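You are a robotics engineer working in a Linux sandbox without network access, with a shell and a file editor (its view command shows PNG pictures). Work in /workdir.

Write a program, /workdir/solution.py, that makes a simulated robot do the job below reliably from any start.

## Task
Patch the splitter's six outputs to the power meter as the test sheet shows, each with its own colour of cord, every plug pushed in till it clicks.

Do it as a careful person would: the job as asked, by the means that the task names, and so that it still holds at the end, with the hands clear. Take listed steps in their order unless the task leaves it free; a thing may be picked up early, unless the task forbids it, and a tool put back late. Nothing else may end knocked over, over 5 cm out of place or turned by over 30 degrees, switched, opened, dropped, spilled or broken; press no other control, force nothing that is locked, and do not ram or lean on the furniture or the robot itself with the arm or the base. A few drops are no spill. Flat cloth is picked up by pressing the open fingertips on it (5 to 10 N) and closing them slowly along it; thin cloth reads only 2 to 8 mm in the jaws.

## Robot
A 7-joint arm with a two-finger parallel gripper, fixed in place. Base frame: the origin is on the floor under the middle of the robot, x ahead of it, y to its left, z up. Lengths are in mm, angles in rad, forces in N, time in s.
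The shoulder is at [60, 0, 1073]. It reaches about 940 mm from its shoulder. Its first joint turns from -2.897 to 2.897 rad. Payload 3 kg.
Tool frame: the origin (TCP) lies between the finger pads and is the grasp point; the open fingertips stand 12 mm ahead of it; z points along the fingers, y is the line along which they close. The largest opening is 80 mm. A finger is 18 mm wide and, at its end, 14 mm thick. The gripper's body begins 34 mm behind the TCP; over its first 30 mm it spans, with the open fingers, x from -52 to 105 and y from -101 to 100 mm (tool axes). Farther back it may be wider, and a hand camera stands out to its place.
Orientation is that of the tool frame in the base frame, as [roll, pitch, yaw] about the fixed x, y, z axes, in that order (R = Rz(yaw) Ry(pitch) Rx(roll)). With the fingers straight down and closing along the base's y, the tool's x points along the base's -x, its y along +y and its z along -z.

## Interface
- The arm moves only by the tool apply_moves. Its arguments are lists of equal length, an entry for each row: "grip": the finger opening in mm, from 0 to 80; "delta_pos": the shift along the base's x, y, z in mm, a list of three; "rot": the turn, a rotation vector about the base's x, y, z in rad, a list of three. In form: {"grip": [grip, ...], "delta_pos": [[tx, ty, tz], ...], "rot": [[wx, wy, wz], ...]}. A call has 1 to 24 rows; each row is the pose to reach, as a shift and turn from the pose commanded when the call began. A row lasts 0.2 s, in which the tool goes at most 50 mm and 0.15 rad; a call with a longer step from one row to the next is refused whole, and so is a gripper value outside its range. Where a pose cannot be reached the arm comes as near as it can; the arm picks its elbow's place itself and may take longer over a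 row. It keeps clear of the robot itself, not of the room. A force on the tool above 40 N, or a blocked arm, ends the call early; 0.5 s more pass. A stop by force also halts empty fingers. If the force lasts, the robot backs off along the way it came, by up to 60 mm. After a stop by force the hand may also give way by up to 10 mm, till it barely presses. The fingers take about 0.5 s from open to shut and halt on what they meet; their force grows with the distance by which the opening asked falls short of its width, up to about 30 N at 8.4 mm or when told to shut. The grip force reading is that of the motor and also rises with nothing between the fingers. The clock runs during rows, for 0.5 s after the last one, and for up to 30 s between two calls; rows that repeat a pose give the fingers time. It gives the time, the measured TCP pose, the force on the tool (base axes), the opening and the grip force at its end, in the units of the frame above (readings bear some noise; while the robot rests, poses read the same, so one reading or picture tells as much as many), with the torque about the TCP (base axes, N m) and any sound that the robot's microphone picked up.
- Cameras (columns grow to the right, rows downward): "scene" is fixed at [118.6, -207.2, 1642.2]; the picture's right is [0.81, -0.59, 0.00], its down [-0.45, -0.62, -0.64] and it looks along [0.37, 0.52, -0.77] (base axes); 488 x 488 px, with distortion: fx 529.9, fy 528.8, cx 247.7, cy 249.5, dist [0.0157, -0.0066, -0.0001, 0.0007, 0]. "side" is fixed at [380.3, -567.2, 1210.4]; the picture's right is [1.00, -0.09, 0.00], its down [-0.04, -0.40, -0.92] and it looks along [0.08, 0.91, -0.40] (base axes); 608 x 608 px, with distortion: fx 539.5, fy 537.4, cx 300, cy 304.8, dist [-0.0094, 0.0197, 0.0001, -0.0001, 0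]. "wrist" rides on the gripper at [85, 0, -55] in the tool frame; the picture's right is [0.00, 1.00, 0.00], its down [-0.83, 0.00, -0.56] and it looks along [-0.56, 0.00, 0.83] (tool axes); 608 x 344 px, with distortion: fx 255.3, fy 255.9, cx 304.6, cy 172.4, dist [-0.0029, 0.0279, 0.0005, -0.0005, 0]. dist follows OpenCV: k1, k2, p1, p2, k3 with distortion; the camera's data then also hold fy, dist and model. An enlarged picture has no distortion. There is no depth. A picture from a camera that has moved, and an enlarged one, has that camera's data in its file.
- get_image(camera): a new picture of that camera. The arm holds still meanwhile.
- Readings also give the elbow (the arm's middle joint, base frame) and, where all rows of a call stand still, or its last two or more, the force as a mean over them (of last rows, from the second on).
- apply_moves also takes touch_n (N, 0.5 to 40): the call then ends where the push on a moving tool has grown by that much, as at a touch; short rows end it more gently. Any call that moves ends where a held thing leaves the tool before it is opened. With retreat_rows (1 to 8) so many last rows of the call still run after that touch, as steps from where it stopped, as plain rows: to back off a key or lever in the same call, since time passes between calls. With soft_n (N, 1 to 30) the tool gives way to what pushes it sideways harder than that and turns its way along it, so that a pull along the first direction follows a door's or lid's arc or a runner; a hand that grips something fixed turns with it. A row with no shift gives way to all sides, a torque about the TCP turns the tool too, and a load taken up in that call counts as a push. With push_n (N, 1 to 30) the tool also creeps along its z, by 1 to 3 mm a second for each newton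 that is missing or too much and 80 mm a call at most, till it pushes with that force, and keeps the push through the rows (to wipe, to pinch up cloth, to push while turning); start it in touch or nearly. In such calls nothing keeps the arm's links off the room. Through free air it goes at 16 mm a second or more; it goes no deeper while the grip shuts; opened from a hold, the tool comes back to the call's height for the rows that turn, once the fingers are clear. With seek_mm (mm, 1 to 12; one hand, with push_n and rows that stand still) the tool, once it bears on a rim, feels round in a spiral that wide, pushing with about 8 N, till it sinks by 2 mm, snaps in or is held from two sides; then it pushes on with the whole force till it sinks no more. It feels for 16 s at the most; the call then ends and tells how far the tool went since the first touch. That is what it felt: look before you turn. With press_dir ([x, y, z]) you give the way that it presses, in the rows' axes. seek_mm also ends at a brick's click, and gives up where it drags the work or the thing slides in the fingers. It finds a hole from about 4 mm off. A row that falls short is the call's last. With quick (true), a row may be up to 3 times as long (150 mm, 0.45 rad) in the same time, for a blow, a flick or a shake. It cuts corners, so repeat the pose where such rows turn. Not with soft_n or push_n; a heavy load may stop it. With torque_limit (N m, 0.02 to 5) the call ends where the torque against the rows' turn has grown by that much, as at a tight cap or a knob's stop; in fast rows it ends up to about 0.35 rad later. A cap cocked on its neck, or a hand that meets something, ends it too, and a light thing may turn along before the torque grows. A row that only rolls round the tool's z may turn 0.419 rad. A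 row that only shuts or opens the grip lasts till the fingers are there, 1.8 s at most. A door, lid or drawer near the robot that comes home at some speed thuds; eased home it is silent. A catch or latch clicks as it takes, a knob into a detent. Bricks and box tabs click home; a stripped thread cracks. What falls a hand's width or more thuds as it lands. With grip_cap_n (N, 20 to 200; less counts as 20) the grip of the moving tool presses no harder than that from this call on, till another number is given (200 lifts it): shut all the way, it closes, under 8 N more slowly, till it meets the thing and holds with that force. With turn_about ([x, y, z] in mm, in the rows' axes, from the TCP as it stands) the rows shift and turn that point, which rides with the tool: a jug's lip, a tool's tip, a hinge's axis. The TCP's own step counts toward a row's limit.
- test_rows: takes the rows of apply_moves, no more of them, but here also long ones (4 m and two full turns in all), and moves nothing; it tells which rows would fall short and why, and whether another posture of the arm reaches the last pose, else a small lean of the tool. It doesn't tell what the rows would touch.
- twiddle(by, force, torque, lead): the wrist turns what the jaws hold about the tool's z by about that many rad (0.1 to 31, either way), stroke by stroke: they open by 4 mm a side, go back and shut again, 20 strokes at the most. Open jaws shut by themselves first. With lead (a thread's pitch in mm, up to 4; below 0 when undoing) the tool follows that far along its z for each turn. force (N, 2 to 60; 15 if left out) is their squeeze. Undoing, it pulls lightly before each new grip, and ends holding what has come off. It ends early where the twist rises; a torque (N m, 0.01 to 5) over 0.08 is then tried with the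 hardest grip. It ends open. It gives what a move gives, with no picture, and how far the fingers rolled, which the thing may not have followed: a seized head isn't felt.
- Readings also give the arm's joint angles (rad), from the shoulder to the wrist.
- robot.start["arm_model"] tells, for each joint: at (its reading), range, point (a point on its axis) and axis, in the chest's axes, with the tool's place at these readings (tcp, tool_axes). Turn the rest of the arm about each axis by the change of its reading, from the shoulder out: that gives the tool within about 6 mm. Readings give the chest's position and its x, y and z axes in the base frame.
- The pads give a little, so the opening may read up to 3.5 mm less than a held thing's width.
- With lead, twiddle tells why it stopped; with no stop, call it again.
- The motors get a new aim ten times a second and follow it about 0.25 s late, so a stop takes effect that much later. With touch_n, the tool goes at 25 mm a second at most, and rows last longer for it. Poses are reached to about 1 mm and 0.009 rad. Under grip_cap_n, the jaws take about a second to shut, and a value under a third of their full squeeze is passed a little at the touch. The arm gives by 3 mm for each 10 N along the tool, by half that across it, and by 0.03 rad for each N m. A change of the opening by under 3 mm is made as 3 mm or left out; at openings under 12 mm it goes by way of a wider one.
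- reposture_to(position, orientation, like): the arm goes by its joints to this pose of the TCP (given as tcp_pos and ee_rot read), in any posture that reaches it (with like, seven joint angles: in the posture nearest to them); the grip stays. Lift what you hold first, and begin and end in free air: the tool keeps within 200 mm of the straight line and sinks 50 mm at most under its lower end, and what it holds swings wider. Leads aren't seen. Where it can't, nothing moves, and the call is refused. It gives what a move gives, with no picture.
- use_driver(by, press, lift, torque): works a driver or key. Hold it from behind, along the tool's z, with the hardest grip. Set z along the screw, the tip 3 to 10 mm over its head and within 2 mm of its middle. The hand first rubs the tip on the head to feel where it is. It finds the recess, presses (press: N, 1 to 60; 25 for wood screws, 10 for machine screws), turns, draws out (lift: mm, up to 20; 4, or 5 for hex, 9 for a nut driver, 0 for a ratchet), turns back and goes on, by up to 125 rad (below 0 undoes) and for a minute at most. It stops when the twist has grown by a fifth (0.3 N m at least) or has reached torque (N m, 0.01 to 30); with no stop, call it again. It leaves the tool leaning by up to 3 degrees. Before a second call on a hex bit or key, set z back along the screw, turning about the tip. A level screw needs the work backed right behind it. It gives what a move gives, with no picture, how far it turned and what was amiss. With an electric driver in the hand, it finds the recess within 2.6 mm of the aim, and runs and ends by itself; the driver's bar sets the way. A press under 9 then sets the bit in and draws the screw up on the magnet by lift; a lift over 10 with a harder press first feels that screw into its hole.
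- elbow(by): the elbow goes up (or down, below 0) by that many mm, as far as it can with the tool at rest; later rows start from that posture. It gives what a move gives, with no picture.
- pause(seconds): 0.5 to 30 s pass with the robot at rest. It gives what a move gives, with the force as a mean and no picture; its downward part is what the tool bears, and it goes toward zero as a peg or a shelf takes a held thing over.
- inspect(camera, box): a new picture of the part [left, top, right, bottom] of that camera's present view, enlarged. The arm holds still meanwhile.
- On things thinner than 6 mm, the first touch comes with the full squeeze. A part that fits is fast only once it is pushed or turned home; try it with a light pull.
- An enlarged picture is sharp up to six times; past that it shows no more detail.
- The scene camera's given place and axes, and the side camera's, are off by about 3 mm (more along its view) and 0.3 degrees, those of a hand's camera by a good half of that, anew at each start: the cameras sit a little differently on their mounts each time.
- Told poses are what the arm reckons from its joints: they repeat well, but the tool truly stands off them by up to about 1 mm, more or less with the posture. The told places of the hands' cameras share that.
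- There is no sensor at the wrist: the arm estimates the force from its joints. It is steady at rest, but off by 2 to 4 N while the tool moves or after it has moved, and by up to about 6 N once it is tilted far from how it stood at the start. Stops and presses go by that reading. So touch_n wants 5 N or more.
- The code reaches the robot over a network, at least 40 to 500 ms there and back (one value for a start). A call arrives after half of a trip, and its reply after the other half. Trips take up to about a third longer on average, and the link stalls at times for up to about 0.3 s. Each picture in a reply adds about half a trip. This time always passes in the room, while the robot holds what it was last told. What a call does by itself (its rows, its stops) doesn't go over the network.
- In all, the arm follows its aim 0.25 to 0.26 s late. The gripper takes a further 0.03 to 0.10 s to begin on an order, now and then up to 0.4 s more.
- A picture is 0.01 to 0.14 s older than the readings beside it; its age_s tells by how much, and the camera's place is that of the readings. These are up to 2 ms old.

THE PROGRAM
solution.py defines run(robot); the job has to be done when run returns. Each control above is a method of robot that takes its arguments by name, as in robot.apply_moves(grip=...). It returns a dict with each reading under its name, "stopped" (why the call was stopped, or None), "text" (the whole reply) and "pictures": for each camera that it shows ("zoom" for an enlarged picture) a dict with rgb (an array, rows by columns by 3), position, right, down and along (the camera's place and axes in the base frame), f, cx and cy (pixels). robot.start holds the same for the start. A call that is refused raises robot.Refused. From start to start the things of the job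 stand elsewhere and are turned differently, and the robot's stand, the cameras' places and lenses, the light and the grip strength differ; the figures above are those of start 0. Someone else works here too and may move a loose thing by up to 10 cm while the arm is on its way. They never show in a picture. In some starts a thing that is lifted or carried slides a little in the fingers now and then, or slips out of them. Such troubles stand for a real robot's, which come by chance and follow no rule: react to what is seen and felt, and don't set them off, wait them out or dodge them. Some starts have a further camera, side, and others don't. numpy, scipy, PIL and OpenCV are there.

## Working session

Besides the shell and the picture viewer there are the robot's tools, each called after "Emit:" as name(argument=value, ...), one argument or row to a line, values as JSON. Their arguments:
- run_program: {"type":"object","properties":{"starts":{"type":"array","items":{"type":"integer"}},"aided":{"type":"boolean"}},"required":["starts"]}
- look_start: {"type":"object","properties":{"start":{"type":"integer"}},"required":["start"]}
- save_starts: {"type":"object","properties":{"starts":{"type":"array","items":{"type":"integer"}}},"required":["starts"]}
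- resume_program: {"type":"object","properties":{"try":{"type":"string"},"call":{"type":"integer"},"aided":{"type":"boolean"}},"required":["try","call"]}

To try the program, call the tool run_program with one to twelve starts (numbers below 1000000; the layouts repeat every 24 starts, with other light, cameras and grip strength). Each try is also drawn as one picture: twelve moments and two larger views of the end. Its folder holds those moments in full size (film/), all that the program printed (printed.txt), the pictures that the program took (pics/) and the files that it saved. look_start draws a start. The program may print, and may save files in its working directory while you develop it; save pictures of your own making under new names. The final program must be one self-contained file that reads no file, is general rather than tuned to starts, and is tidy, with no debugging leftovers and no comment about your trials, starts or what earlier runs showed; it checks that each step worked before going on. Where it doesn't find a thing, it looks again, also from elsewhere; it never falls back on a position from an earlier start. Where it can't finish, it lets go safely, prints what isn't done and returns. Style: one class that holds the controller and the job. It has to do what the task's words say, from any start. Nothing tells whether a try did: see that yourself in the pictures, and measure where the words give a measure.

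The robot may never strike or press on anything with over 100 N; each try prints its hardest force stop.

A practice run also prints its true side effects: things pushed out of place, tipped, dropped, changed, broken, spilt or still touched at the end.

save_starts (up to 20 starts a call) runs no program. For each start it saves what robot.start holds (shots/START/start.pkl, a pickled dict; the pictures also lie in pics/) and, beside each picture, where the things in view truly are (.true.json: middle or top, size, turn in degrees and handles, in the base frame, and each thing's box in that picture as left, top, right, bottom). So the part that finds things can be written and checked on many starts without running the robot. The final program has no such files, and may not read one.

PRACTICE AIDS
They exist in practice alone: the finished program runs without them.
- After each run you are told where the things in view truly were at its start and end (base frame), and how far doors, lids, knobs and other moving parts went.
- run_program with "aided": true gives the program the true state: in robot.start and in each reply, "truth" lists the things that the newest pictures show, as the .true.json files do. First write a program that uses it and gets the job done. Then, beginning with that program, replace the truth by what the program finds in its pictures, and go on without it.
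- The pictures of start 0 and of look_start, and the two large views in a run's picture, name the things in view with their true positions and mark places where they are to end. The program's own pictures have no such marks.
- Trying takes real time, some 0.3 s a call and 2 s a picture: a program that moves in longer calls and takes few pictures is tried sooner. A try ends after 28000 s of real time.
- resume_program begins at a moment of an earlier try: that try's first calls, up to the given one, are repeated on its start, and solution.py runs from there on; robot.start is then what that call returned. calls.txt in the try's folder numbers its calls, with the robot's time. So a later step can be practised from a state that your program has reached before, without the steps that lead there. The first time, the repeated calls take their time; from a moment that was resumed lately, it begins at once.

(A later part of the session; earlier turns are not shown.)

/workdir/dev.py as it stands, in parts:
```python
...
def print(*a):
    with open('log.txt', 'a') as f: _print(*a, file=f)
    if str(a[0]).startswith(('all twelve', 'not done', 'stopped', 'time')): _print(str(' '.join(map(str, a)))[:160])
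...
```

```bash
cd /workdir; sed -n '58,125p' runs/065_start98/log.txt | grep -v 'stopped in row\|truth' | cut -c1-130; echo; sed -n '/ 1135 None/,+8p' runs/065_start110/log.txt | cut -c1-140;  sed -n '/ 425 None/,+8p' runs/065_start110/log.txt | cut -c1-140
```

```text
179 handle red 0 [659.4 351.7] 94 0.98 tries 0 direct False crossed False cord 400 {'drag': 75}
  drag height 8.5
198 handle red 0 [632.3 349.6] 96 0.98 tries 1 direct False crossed False cord 400 {'rake': 15, 'drag': 123, 'cord': 93}
  rake d 55.0 cost 15 at [654. 297.] stroke 98
  height 0.3
221 handle red 1 [ 731.3 -221. ] -79 0.98 tries 0 direct False crossed False cord 400 {'rake': 134, 'cord': 130}
  relay d 215.0 cost 130 at [679. -14.] -11 skew 60 lean 27 to [415.  28.] -11 cord
  height 0.1
  width 0.0
254 handle red 1 [655.8 -92.1] -46 0.98 tries 1 direct False crossed False cord 400 {'rake': 15, 'cord': 95}
  rake d 55.0 cost 15 at [641. -51.] stroke 65
  height 0.2
275 handle green 0 [565.5 360.7] 78 0.99 tries 0 direct True crossed True cord 400 {'pick': 105, 'body': 160, 'cord': 82}
  relay d 185.0 cost 82 at [548. 178.] 82 skew 0 lean 27 to [498.  98.] 82 cord
  height 0.0
  width 0.7
304 handle blue 0 [646.5 461.8] 48 0.98 tries 0 direct False crossed False cord 400 {'rake': 15, 'drag': 75, 'cord': 37}
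  rake d 55.0 cost 15 at [640. 425.] stroke 73
  height -0.2
326 handle red 1 [634.8 -96.8] -16 0.98 tries 2 direct True crossed False cord 400 {'pick': 0, 'body': 40, 'cord': 68}
  pick deep 0.1 7.7 table 740.1 
  refit [ 0.8  0.3 -0.4] 0.0 25.8 aside -0.3 z 793.4 level 793.1
     press -5.9 8.5
  insert 0 lateral -0.2 z -0.2
  refit [ 0.2 -0.2  0.3] 0.1 25.7 aside 0.2 z 793.4 level 793.1
     press -5.8 6.3
     press -4.4 7.7
      @ 372 snap None [-5.0, 2.0, 3.0]
     press -1.9 6.8
  insert 1 lateral 0.4 z -0.0
the red plug at channel F clicked in
380 handle blue 1 [491.1 -66.7] -70 0.99 tries 0 direct True crossed True cord 400 {'pick': 45, 'body': 130, 'cord': 108}
  pick high 3.2 8.1 table 740.1 
  refit [-0.5 -0.4  0.2] 0.2 22.4 aside 0.0 z 796.3 level 796.4
     press -5.8 5.3
     press -5.8 13.1
     wiggle 0 15.4
     wiggle 0 18.0
     wiggle 0 16.5
     wiggle 0 16.0
  insert 0 lateral -0.7 z -1.6
  refit [ 7.7 -4.6 -0.1] 1.3 23.5 aside -0.2 z 796.7 level 796.4
     press -4.7 4.8
     press -3.4 6.4
     press -2.1 8.1
     press -1.0 14.2
      @ 443 snap None [-10.0, -1.0, 2.0]
     wiggle 1 12.1
  insert 1 lateral 0.0 z 0.0
the blue plug at channel C clicked in
451 handle green 0 [551.8 269.4] 96 0.98 tries 1 direct True crossed True cord 400 {'pick': 45, 'body': 100, 'cord': 110}
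  pick high 4.0 7.7 table 740.1 
  refit [ 0.3  0.3 -0. ] 0.2 27.1 aside -0.3 z 797.6 level 797.0
     press -5.6 6.5
     press -4.2 7.8
     press -2.2 8.1
      @ 484 snap None [-8.0, -2.0, 3.0]
     press -0.3 11.4
  insert 1 lateral -0.2 z -0.3
the green plug at output 3 clicked in
not there brown [ 495. -101.  744.] 0.97

      @ 1135 None stopped in row 12: the force on the tool changed by as much as was ask [-2.0, -2.0, -0.0]
      @ 1136 None stopped in row 1: the force on the tool passed its limit at 40 N (the  [-1.0, -2.0, -0.0]
  pick deep 0.2 7.8 table 740.0 
  refit [-0.   0.2  0.8] 0.2 15.5 aside -0.2 z 793.9 level 793.2
     press -5.1 7.3
     press -3.7 10.6
     press -3.0 13.6
      @ 1162 snap None [-0.0, 8.0, -0.0]
     wiggle 1 9.3
      @ 425 None stopped in row 5: the force on the tool passed its limit at 40 N (the  [0.0, -0.0, -1.0]
     press -7.8 -9.2
     press -7.8 0.1
     press -7.7 4.2
     press -7.1 10.7
  insert 0 lateral -3.1 z -0.5
  refit [-0.6 -1.   0.1] 0.3 20.4 aside -0.2 z 793.2 level 792.9
     press -7.9 14.3
  insert 0 lateral -0.3 z 0.1
```

```bash
cd /workdir; W=330 ./L 065 110 | grep -v '|OK|$' | cut -c1-330; python3 - <<'EOF'
import glob,re,collections
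rows=[]
for f in glob.glob('runs/05[09]_*/log.txt')+glob.glob('runs/065_*/log.txt'):
    d=None;n=0;seek=False
    for l in open(f):
        s=l.split()
        if not s: continue
        if s[0]=='refit': d=None;n=0;seek=False
        if s[0]=='press': d=float(s[1])
        if s[0]=='seek': seek=True
        if s[0]=='wiggle': n+=1
        if s[0]=='insert' and n and d is not None and not seek: rows.append((d,n,int(s[1])))
t=collections.defaultdict(collections.Counter)
for d,n,c in rows: t[round(d*2)/2 if d<-4 else round(d)][n if c else 'x']+=1
for k in sorted(t): print(k,dict(t[k]))
EOF
```

```text
46 blu1 (133,-438,177) .98 t0 D|phigh 3.7 7.9 |OK|L52/42|L51/42|L43/37|L37/32|L29/24|L21/17|L14/10|L7/2|L6/1|rm -82.1 23.2 moved 40.3|wall -1 green 8 0.97|wall 1 green 10 0.97|proud 26.4 None|
149 gre0 (617,-567,8) .96 t0|rake d 55 c15 stroke 102|h0.7|proud 26.4 None|
175 gre0 (586,-488,1) .98 t1 D|phigh 3.8 7.9 |OK|proud 27.5 None|
225 red0 (544,-474,13) .99 t0|rake d 55 c15 stroke 45|h0.8|proud 27.5 None|
249 gre1 (30,-655,-171) .98 t0|R-3 c70 9 sk-180 19 body|h3.3|w7.9|proud 27.5 None|
286 red0 (542,-464,-12) .99 t1 D|phigh 3.1 7.8 |OK|proud 27.7 None|
334 bro0 (585,-425,-7) .99 t0 D|pdeep 0.5 7.8 |OK|proud 27.9 None|
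384 yel0 (576,-374,5) .98 t0 D|pdeep 0.4 7.9 |@ 425 passed its limit at 40 N (the [0, -0, -1]|insert 0 -3.1 z -0.5|insert 0 -0.3 z 0.1|seek -8|insert 0 3.2 z 0.8|failed, arrived True None 7.9 [0.3 -2.5 -1.9]|rm -89.4 17.6 moved 0.9|proud 29.4 None|
505 yel0 (424,-501,-105) .97 t2 D X|R65 c42 -94 -101 cord|h0.1|w1.5|proud 29.4 None|
534 yel0 (490,-475,-117) .97 t3 D|pdeep 0.3 7.9 |insert 0 -0.8 z -0.6|insert 0 -0.4 z 0.1|seek -6.4|insert 0 -1.7 z 4.8|failed, arrived True None 7.8 [1.1 -2.5 -2 ]|rm -89.5 17.8 moved 1|proud 29 None|
645 gre1 (41,-517,-179) .96 t1 D|phigh 3.7 7.9 |OK|proud 32.8 ((-114), (5))|rm -83.2 18.9 moved 42|proud 25.3 None|
707 ora1 (79,-343,-179) .95 t0 D|pdeep 0.4 7.9 |OK|proud 25.4 None|
776 blu0 (728,-481,-7) .97 t0 D|pdeep -0.1 7.9 |OK|proud 25.9 None|
827 ora0 (677,-341,-4) .94 t0 D|pdeep 0.1 7.9 |OK|proud 25.8 None|
879 yel1 (3,-425,-176) .98 t0 D|pdeep 0.1 7.9 |OK|proud 24.8 None|
928 yel0 (425,-499,-123) .96 t5 D X|R-3 c-20 -123 lean 8 -41 roll|h3.8|w8.2|tip None 50 8.2|pdeep -0.5 0 -0.24434609527920614|proud 24.8 None|
992 yel0 (623,-466,-55) .98 t6 D|R-3 c40 -55 -56 body|h3.2|w7.9|proud 24.8 None|
1118 bro1 (159,-386,172) .98 t0 D|@ 1136 passed its limit at 40 N (the [-1, -2, -0]|pdeep 0.2 7.8 |OK|rm -89.2 11.9 moved 1.2|rm -83.1 12.9 moved 41.7|all twelve plugs are seated|time 1173
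-6.0 {'x': 1}
-5.0 {1: 2}
-4.5 {1: 10, 2: 3, 'x': 1}
-4 {1: 19, 4: 2, 2: 8}
-3 {1: 13, 2: 4, 3: 1}
-2 {1: 11, 2: 4, 'x': 1}
-1 {2: 1, 1: 2}
0 {2: 2}
1 {1: 2}
```

```bash
cd /workdir && wc -l main.py && sed -n 1,420p main.py
```

```text
1706 main.py
"""Patch the splitter's six outputs to the power meter as the test sheet shows.

Everything is seen with the wrist camera. The hand's attitude is a heading (the way the fingers
lean, with the camera trailing) and a lean from the vertical. Units are mm, rad and N.
"""
from collections import Counter
from types import SimpleNamespace

import cv2
import numpy as np
from scipy.ndimage import map_coordinates, median_filter
from scipy.optimize import linear_sum_assignment, minimize
from scipy.spatial.transform import Rotation

UP = np.array([0.0, 0.0, 1.0])


class Patcher:
    # The splitter and the meter.
    BOX_WIDTH, BOX_DEPTH, BOX_HEIGHT = 260.0, 170.0, 111.0
    PITCH, SOCKET_HEIGHT, SOCKET_DEPTH = 38.0, 42.0, 7.7
    FOOT_ACROSS, FOOT_DEPTHS = 106.0, (24.0, 146.0)
    FREE_DEPTH = 125.0      # beside the boxes the table is bare this far behind their fronts
    PROUD_LIMIT = 15.0      # how far a box may stand ahead of its neighbour before the hand meets it
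    NUDGE_LIMIT = 42.0      # how far a box's middle may be moved to make room
    LIFT_LIMIT = 44.0       # and how far to free a cord

    # The cords: hue in degrees, its tolerance, and the chroma of a plug against the table.
    COLOURS = {'red': (3, 8, 0.70), 'orange': (23, 8, 0.80), 'brown': (24, 10, 0.33),
               'yellow': (44, 9, 0.62), 'green': (133, 25, 0.40), 'blue': (215, 25, 0.50)}
    PLUG_HALF_LENGTH, PLUG_AXIS, SEATED_LENGTH = 25.0, 4.0, 55.0
    CORD_LENGTH = 605.0     # from the middle of one plug to that of the other
    CORD_SPAN = 520.0       # how far from its socket a seated cord's free plug may be taken
    SURE_LIKENESS = 0.86    # how well an outline has to match to be taken for a plug

    # The hand and the arm.
    LEAN = np.radians(27)   # the camera clears the table and the hand clears a box's upper edge
    CAMERA = np.array([85.0, 0.0, -55.0])
    CAMERA_PITCH = np.radians(34)
    PAD_EDGE, PAD_WIDTH = np.array([7.8, 0.0, 11.2]), 17.8
    STEEP, FACE_LEAN, RAKE_LEAN, DRAG_LEAN = np.radians((8, 15, 22, 30))
    OPENING, NARROW = 20.0, 18.0
    OVER_CORDS = 3.7        # fingertips this far above the table pass over a cord
    TRAVEL_HEIGHT, CARRY_HEIGHT, TIP_HEIGHT = 140.0, 90.0, 62.0
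    BACK_LEAN, GRASP_ROLL, TIP_ROLL = np.radians((-40, 14, 40))
    STIFFNESS = 2.4
    AT_MOUTH = -5.8         # a plug that stops this short of its seat has not entered the socket
    SHOULDER = np.array([60.0, 0.0, 1073.0])
    WRIST_REACH = 700.0

    def __init__(self, robot):
        self.robot = robot
        self.grip = 80.0
        self.gains = None           # white balance
        self.mount = np.zeros(3)    # error of the camera's place, in the tool frame
        self.table = None
        self.boxes = []             # the splitter, then the meter
        self.sheet = {}             # colour -> (splitter socket, meter socket)
        self.loose = []             # plugs last seen lying on the table
        self.plugged = set()        # (colour, index of the box)
        self.unlatched = set()      # those of them that were not heard to click
        self.tries = Counter()      # (colour, index of the box, kind of step) -> how often it was taken
        self.rolled = set()         # (colour, index of the box) of plugs that lie on their side
        self.widths = [7.9]         # what the jaws read on plugs that went in
        self.snags = [[], []]       # for each box, the cords that are caught behind a front foot
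        self.misses = []            # places where a plug was sought in vain
        self.least_likeness = self.SURE_LIKENESS
        self.area = None            # outline of the table
        self.clicks = self.pops = 0
        self.chance = np.random.default_rng(0)
        self.hull = self.hand_points()
        self.note(robot.start)

    # ------------------------------------------------------------------ geometry

    @staticmethod
    def ahead(heading):
        return np.stack([np.cos(heading), np.sin(heading), np.zeros_like(heading)], -1)

    @staticmethod
    def right(heading):
        return np.stack([np.sin(heading), -np.cos(heading), np.zeros_like(heading)], -1)

    @staticmethod
    def wrap(angle, low=-np.pi):
        return (angle - low) % (2 * np.pi) + low

    @staticmethod
    def attitude(heading, lean, roll=0.0):
        return Rotation.from_euler('ZXY', [heading, roll, np.pi - lean])

    @staticmethod
    def tip_drop(lean):
        """How far the fingers' lowest edge lies below the TCP."""
        return 12 * np.cos(lean) + 9 * abs(np.sin(lean))

    def azimuth(self, point):
        return np.arctan2(point[1] - self.SHOULDER[1], point[0] - self.SHOULDER[0])

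    def radius(self, point):
        return np.linalg.norm((point - self.SHOULDER)[:2])

    def at_height(self, point, height):
        return np.array([point[0], point[1], self.table + height])

    def socket(self, box, index):
        return box.centre + self.right(box.heading) * self.PITCH * (index - 2.5)

    def socket_for(self, colour, end):
        return self.socket(self.boxes[end], self.sheet[colour][end])

    def on_box(self, box, points):
        """How far points lie behind a box's front and to the right of its middle."""
        return (points - box.centre) @ self.ahead(box.heading), (points - box.centre) @ self.right(box.heading)

    def nearest_box(self, point):
        return min(self.boxes, key=lambda box: np.linalg.norm(box.centre - point))

    def work_heading(self):
        return np.arctan2(*sum(self.ahead(box.heading) for box in self.boxes)[1::-1])

    def work_point(self, back, across):
        """A point of the table, that far in front of the boxes and to the right of their middle."""
        heading = self.work_heading()
        middle = (self.boxes[0].centre + self.boxes[1].centre) / 2
        return self.at_height(middle - self.ahead(heading) * back + self.right(heading) * across, 0)

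    @staticmethod
    def hand_points():
        """Points on the outline of the fingers, the hand, its camera and the wrist (tool frame)."""
        points = [(x, y * wide, z) for x in (-9, 9) for wide, z in ((24, 12), (30, -10), (36, -30))
                  for y in (-1, -0.5, 0, 0.5, 1)]
        for y in np.linspace(-101, 101, 15):
            taper = 7 if abs(y) > 95 else 0
            points += [(side * (x - taper), y, z) for side in (-1, 1)
                       for x, z in ((18, -34), (28, -60), (31, -100))]
        points += [(x, y, z) for y in (-15, 0, 15)
                   for x, z in ((-52, -43), (-52, -83), (45, -40), (67, -37), (89, -34), (106, -59))]
        for angle in np.linspace(0, 2 * np.pi, 12, endpoint=False):
            points += [(r * np.cos(angle), r * np.sin(angle), z) for r, z in ((48, -115), (100, -190))]
        return np.array(points, float)

    def box_gap(self, points):
        """Level distance of points from the boxes."""
        gaps = []
        for box in self.boxes:
            depth, across = self.on_box(box, points)
            beside = abs(across) - self.BOX_WIDTH / 2
            gaps.append(np.where(beside > 0, np.hypot(beside, np.minimum(depth, 0)), -depth))
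        return np.min(gaps, axis=0)

    def clearance(self, pos, heading, lean, roll=0.0):
        """The least distance of the hand in that pose from the boxes, their plugs and what stands behind."""
        points = pos + self.attitude(heading, lean, roll).apply(self.hull)
        height = points[:, 2] - self.table
        depth = (points - self.work_point(0, 0)) @ self.ahead(self.work_heading())
        gaps = [self.box_gap(points[height < self.BOX_HEIGHT + 3]), self.FREE_DEPTH - depth[height < 250]]
        low = points[height < self.SOCKET_HEIGHT + 10]
        for colour, end in self.plugged:
            depth, across = self.on_box(self.boxes[end], low)
            across = across - self.PITCH * (self.sheet[colour][end] - 2.5)
            gaps.append(np.hypot(across, np.minimum(depth + self.SEATED_LENGTH, 0)) - 8)
        return np.concatenate(gaps).min(initial=np.inf)

    def in_reach(self, pos, heading, lean):
        """Whether the wrist can stand where that pose needs it."""
        axis = self.attitude(heading, lean).apply(UP)
        flange = pos - 207 * axis - self.SHOULDER
        wrist = np.hypot(flange @ axis, np.linalg.norm(np.cross(flange, axis)) - 88)
        turn = self.wrap(heading - self.azimuth(pos), np.radians(-125))
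        return (wrist < self.WRIST_REACH and turn < np.radians(170)
                and self.radius(pos) > 272 + (20 + 60 * lean) * np.cos(turn))

    # ------------------------------------------------------------------ moving

    def listen(self, reply):
        """Count the latches that took and those that let go."""
        self.clicks += str(reply.get('heard')).count('snap')
        self.pops += str(reply.get('heard')).count('pop')
        if reply.get('heard') or reply.get('stopped'): print('      @', round(reply['time']), reply.get('heard'), str(reply.get('stopped'))[:70], np.round(reply.get('force', 0)).tolist())  # DBG
        return reply

    def note(self, reply):
        self.reply = self.listen(reply)
        self.pos = np.array(reply['tcp_pos'], float)
        self.rot = Rotation.from_euler('xyz', reply['ee_rot'])
        self.force = np.array(reply['force'], float)
        self.heading, self.roll, pitch = self.rot.as_euler('ZXY')
        self.lean = self.wrap(np.pi - pitch)

    def rows(self, shifts, turns=None, **options):
        shifts = np.array(shifts, float)
        turns = np.zeros_like(shifts) if turns is None else np.array(turns)
        self.note(self.robot.apply_moves(grip=[self.grip] * len(shifts), delta_pos=shifts.tolist(),
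                                         rot=turns.tolist(), **options))

    def turn_between(self, start, start_heading, end, end_heading):
        """The change of heading between two poses, the way round that the wrist allows."""
        low = np.radians(-160)
        swing = self.wrap(self.azimuth(end) - self.azimuth(start))
        return (swing + self.wrap(end_heading - self.azimuth(end), low)
                - self.wrap(start_heading - self.azimuth(start), low))

    def move(self, pos, heading=None, lean=None, roll=0.0, step=45.0, **options):
        """Go in a straight line; tells whether the hand got there."""
        heading = self.heading if heading is None else heading
        lean = self.lean if lean is None else lean
        start, angles = self.pos, np.array([self.heading, self.lean, self.roll])
        change = np.array([self.turn_between(start, self.heading, pos, heading), lean - self.lean, roll - self.roll])
        angle = np.hypot(change[0], np.abs(change[1:]).sum()) + abs(change[0]) * abs(np.sin(self.roll))
        count = int(max(np.linalg.norm(pos - start) / step, angle / 0.12)) + 1
        shares = np.append(np.arange(1, count + 1) / count, 1)
        for part in np.array_split(shares, (len(shares) + 19) // 20):
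            places = start + np.outer(part, pos - start)
            turns = [(self.attitude(*angles + share * change) * self.rot.inv()).as_rotvec() for share in part]
            aim = Rotation.from_rotvec(turns[-1]) * self.rot
            self.rows(places - self.pos, turns, **options)
            if (self.reply['stopped'] or np.linalg.norm(places[-1] - self.pos) > 4
                    or (aim * self.rot.inv()).magnitude() > 0.02):
                return False
        return True

    def settle(self, pos, heading, lean, tolerance=0.6):
        """Go there and work off what is left of the error."""
        for _ in range(4):
            if not self.move(pos, heading, lean, step=25) and self.reply['stopped']:
                return False
            if np.abs(pos - self.pos).max() <= tolerance:
                break
        return np.linalg.norm(pos - self.pos) < 2.5

    def creep(self, pos, heading=None, lean=None, force=8):
        """Move with care; eases back and gives up where something keeps resisting or a held thing is lost."""
        heading = self.heading if heading is None else heading
        lean = self.lean if lean is None else lean
        rest, way = self.force, (pos - self.pos) / max(np.linalg.norm(pos - self.pos), 1)
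        for attempt in range(4):
            start = self.pos
            if self.move(pos, heading, lean, step=20, touch_n=force):
                return True
            if 'force' not in str(self.reply['stopped']):
                return False
            if ((rest - self.force) @ way > 5.5 or np.linalg.norm(self.force - rest) > 9
                    or (attempt and np.linalg.norm(self.pos - start) < 10)):
                break
        self.rows([-way * 4, -way * 6])
        return False

        self.grip = opening
        self.rows(np.zeros((3, 3)))
        return self.reply['grip_width']

    def rise(self):
        """Go straight up till the hand is above the boxes."""
        if self.table is not None and self.pos[2] < self.table + self.TRAVEL_HEIGHT - 5:
            self.move(self.at_height(self.pos, self.TRAVEL_HEIGHT))

    def reposture(self, heading):
        """Unwind the arm above the middle of the work, ready for that heading."""
        self.rise()
        home = self.work_point(200, 0) + UP * 280
        home[:2] = self.SHOULDER[:2] + 430 * self.ahead(self.azimuth(home))[:2]
        self.move(home)
        turn = self.wrap(heading - self.azimuth(home), np.radians(-160))
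        like = [self.azimuth(home) - 0.4 * turn, 0.3, 0.4 * turn, 2.2, 0.0, 0.7, -0.85 * turn]
        try:
            self.note(self.robot.reposture_to(position=home.tolist(), like=like, orientation=self.attitude(
                heading, np.radians(10)).as_euler('xyz').tolist()))
        except self.robot.Refused:
            pass

    def travel(self, pos, heading, lean):
        """Take the empty hand to a pose above the boxes."""
        self.rise()
        if self.move(pos, heading, lean) or self.move(pos, heading, lean):
            return True
        if len(self.boxes) < 2:
            return False
        self.reposture(heading)
        return self.move(pos, heading, lean)

    def can_follow(self, poses):
        """Whether the arm gets through these poses (position, heading, lean) from its posture."""
        pos, heading, lean = self.pos, self.heading, self.lean
        shifts, turns = [], []
        for end, end_heading, end_lean in poses:
            turn = self.turn_between(pos, heading, end, end_heading)
            for share in (0.5, 1.0):
                shifts.append((pos + share * (end - pos) - self.pos).tolist())
                turns.append((self.attitude(heading + share * turn, lean + share * (end_lean - lean))
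                              * self.rot.inv()).as_rotvec().tolist())
            pos, heading, lean = end, end_heading, end_lean
        answer = self.robot.test_rows(grip=[self.grip] * len(shifts), delta_pos=shifts, rot=turns)
        return 'would fall short' not in answer

    def come_over(self, pos, heading, lean, then=()):
        """Stand above a pose, in a posture that reaches it and the poses after it."""
        above = self.at_height(pos, self.TRAVEL_HEIGHT)
        path = [(pos, heading, lean), *then]
        if self.travel(above, heading, lean) and self.can_follow(path):
            return True
        self.reposture(heading)
        return self.move(above, heading, lean) and self.can_follow(path)

    def lower(self, point, heading, lean, lift=0.0, roll=0.0):
        """Bring the fingertips down on the table, or to that far above it; returns their height."""
        floor = self.at_height(point, self.tip_drop(lean))
        if self.clearance(floor, heading, lean) > 110:
            self.move(floor + UP * 18, heading, lean, step=30)
        elif not self.creep(floor + UP * 14, heading, lean, 7):
            return self.pos[2] - floor[2]
        self.settle(floor + UP * 12, heading, lean, 0.8)
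        if roll:
            floor = floor + self.right(heading) * 15 * np.sin(roll) + UP * (self.grip / 2 + 14) * abs(np.sin(roll))
            self.move(floor + UP * 8, heading, lean, roll)
        self.move(floor + UP * (lift or -5), heading, lean, roll, step=1.3, touch_n=6 if lift else 5)
        height = self.pos[2] - floor[2]
        if not (lift or roll) and self.reply['stopped'] and height < 1.5:
            self.table += 0.3 * height
        return height

    # ------------------------------------------------------------------ pictures

    def picture(self, box=None):
        """A white-balanced picture of the wrist camera, or of a part of its view, with its geometry."""
        if box is None:
            data = self.listen(self.robot.get_image(camera='wrist'))['pictures']['wrist']
        else:
            data = self.listen(self.robot.inspect(camera='wrist', box=[int(edge) for edge in box]))['pictures']['zoom']
        return self.develop(data)

    def close_up(self, view, point, width):
        """An enlarged picture round a point of the present view; that many of its pixels wide."""
        half = np.array([width, width * 0.8]) / 2
        middle = np.clip(self.project(view, point), half, view.rgb.shape[1::-1] - half)
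        return self.picture([*(middle - half), *(middle + half)])

    def develop(self, data):
        rgb = np.asarray(data['rgb'], np.float32)
        grey = rgb.mean(2)
        plain = (grey >= np.percentile(grey, 55)) & (np.ptp(rgb, axis=2) < 0.25 * grey) & (rgb.max(2) < 250)
        white = np.median(rgb[plain], axis=0) if plain.any() else np.full(3, grey.max())
        gains = white.mean() / white if self.gains is None else self.gains
        u, _, v = np.linalg.svd(np.array([data['right'], data['down'], data['along']], float))
        return SimpleNamespace(
            rgb=rgb * np.float32(gains * 180 / white.mean()), gains=gains, axes=u @ v,
            eye=np.array(data['position'], float) + self.rot.apply(self.mount),
            matrix=np.array([[data['f'], 0, data['cx']], [0, data.get('fy', data['f']), data['cy']], [0, 0, 1.0]]),
            dist=np.array(data.get('dist', np.zeros(5)), float))

    @staticmethod
    def project(view, points):
        local = (points - view.eye) @ view.axes.T
        depth = np.maximum(local[..., 2], 1.0)
        x, y = local[..., 0] / depth, local[..., 1] / depth
        k1, k2, p1, p2, _ = view.dist
        square = np.minimum(x * x + y * y, 2.5)
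        scale = 1 + k1 * square + k2 * square ** 2
        u = x * scale + 2 * p1 * x * y + p2 * (square + 2 * x * x)
        v = y * scale + 2 * p2 * x * y + p1 * (square + 2 * y * y)
        return np.stack([u, v], -1) * np.diag(view.matrix)[:2] + view.matrix[:2, 2]

    @staticmethod
    def rays(view, pixels):
        flat = cv2.undistortPoints(np.array(pixels, float).reshape(-1, 1, 2), view.matrix, view.dist)[:, 0]
        return np.c_[flat, np.ones(len(flat))] @ view.axes

    @staticmethod
    def sample(image, pixels):
        return map_coordinates(image, [pixels[..., 1], pixels[..., 0]], order=1)

    def rectify(self, view, image, origin, across, down, size):
        """Resample an image of the view on a plane grid of size (columns, rows)."""
        columns, rows = np.meshgrid(np.arange(size[0]), np.arange(size[1]))
        pixels = self.project(view, origin + columns[..., None] * across + rows[..., None] * down)
        return cv2.remap(image, pixels.astype(np.float32), None, cv2.INTER_LINEAR)

    def colours_at(self, view, points):
        pixels = self.project(view, points)
        return np.stack([self.sample(view.rgb[..., channel], pixels) for channel in range(3)], -1)

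    def aim_at(self, point, height, heading, opening=80.0):
        """Put the camera that far above a point, or as near as it gets, and take a picture."""
        reach = np.clip(self.radius(point) - 20, 270, 650)
        eye = self.SHOULDER + self.ahead(self.azimuth(point)) * reach
        eye[2] = point[2] + height
        lean = np.arctan2((point - eye) @ self.ahead(heading), height) - self.CAMERA_PITCH + np.radians(6)
        lean = max(lean, np.radians(-30))
        self.grip = opening
        self.travel(eye - self.attitude(heading, lean).apply(self.CAMERA), heading, lean)
        return self.picture()

    def calibrate_mount(self):
        """Find how the camera sits on its mount from how it sees the shut pads against the table."""
        self.aim_at(self.work_point(230, 0), 250, self.work_heading(), opening=0.0)
        view = self.picture([239, 214, 371, 289])
        edge = self.pos + self.rot.apply(self.PAD_EDGE)
        across, down, along = view.axes
        grey = self.rectify(view, view.rgb.mean(2), edge - 15 * across - 5 * down, across / 10, down / 10, (301, 161))
        by_row, by_column = np.gradient(cv2.GaussianBlur(grey, (0, 0), 1.5))

        def peak(profile):
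            weights = np.maximum(profile - 0.5 * profile.max(), 0)
            weights[abs(np.arange(len(profile)) - profile.argmax()) > 5] = 0
            return np.average(np.arange(len(profile)), weights=weights)

        top = peak(np.median(-by_row[:100, 100:200], axis=1))
        band = by_column[int(top) + 36:int(top) + 57].mean(0)
        left, right = peak(-band[:150]), 150 + peak(band[150:])
        sight = edge - view.eye + across * ((left + right) / 2 - 150) / 10 + down * (top - 50) / 10
        error = edge - sight * self.PAD_WIDTH / ((right - left) / 10) - view.eye
        print('pads', np.round([top, left, right], 1), 'mount', self.rot.inv().apply(error).round(2))  # DBG
        if np.linalg.norm(error) < 7:
            self.mount = self.rot.inv().apply(error)
            for box in self.boxes:
                box.centre = box.centre + self.attitude(box.heading, self.FACE_LEAN).apply(self.mount)
            self.table = np.mean([box.centre[2] for box in self.boxes]) - self.SOCKET_HEIGHT
        print('table', round(self.table, 2))  # DBG
```

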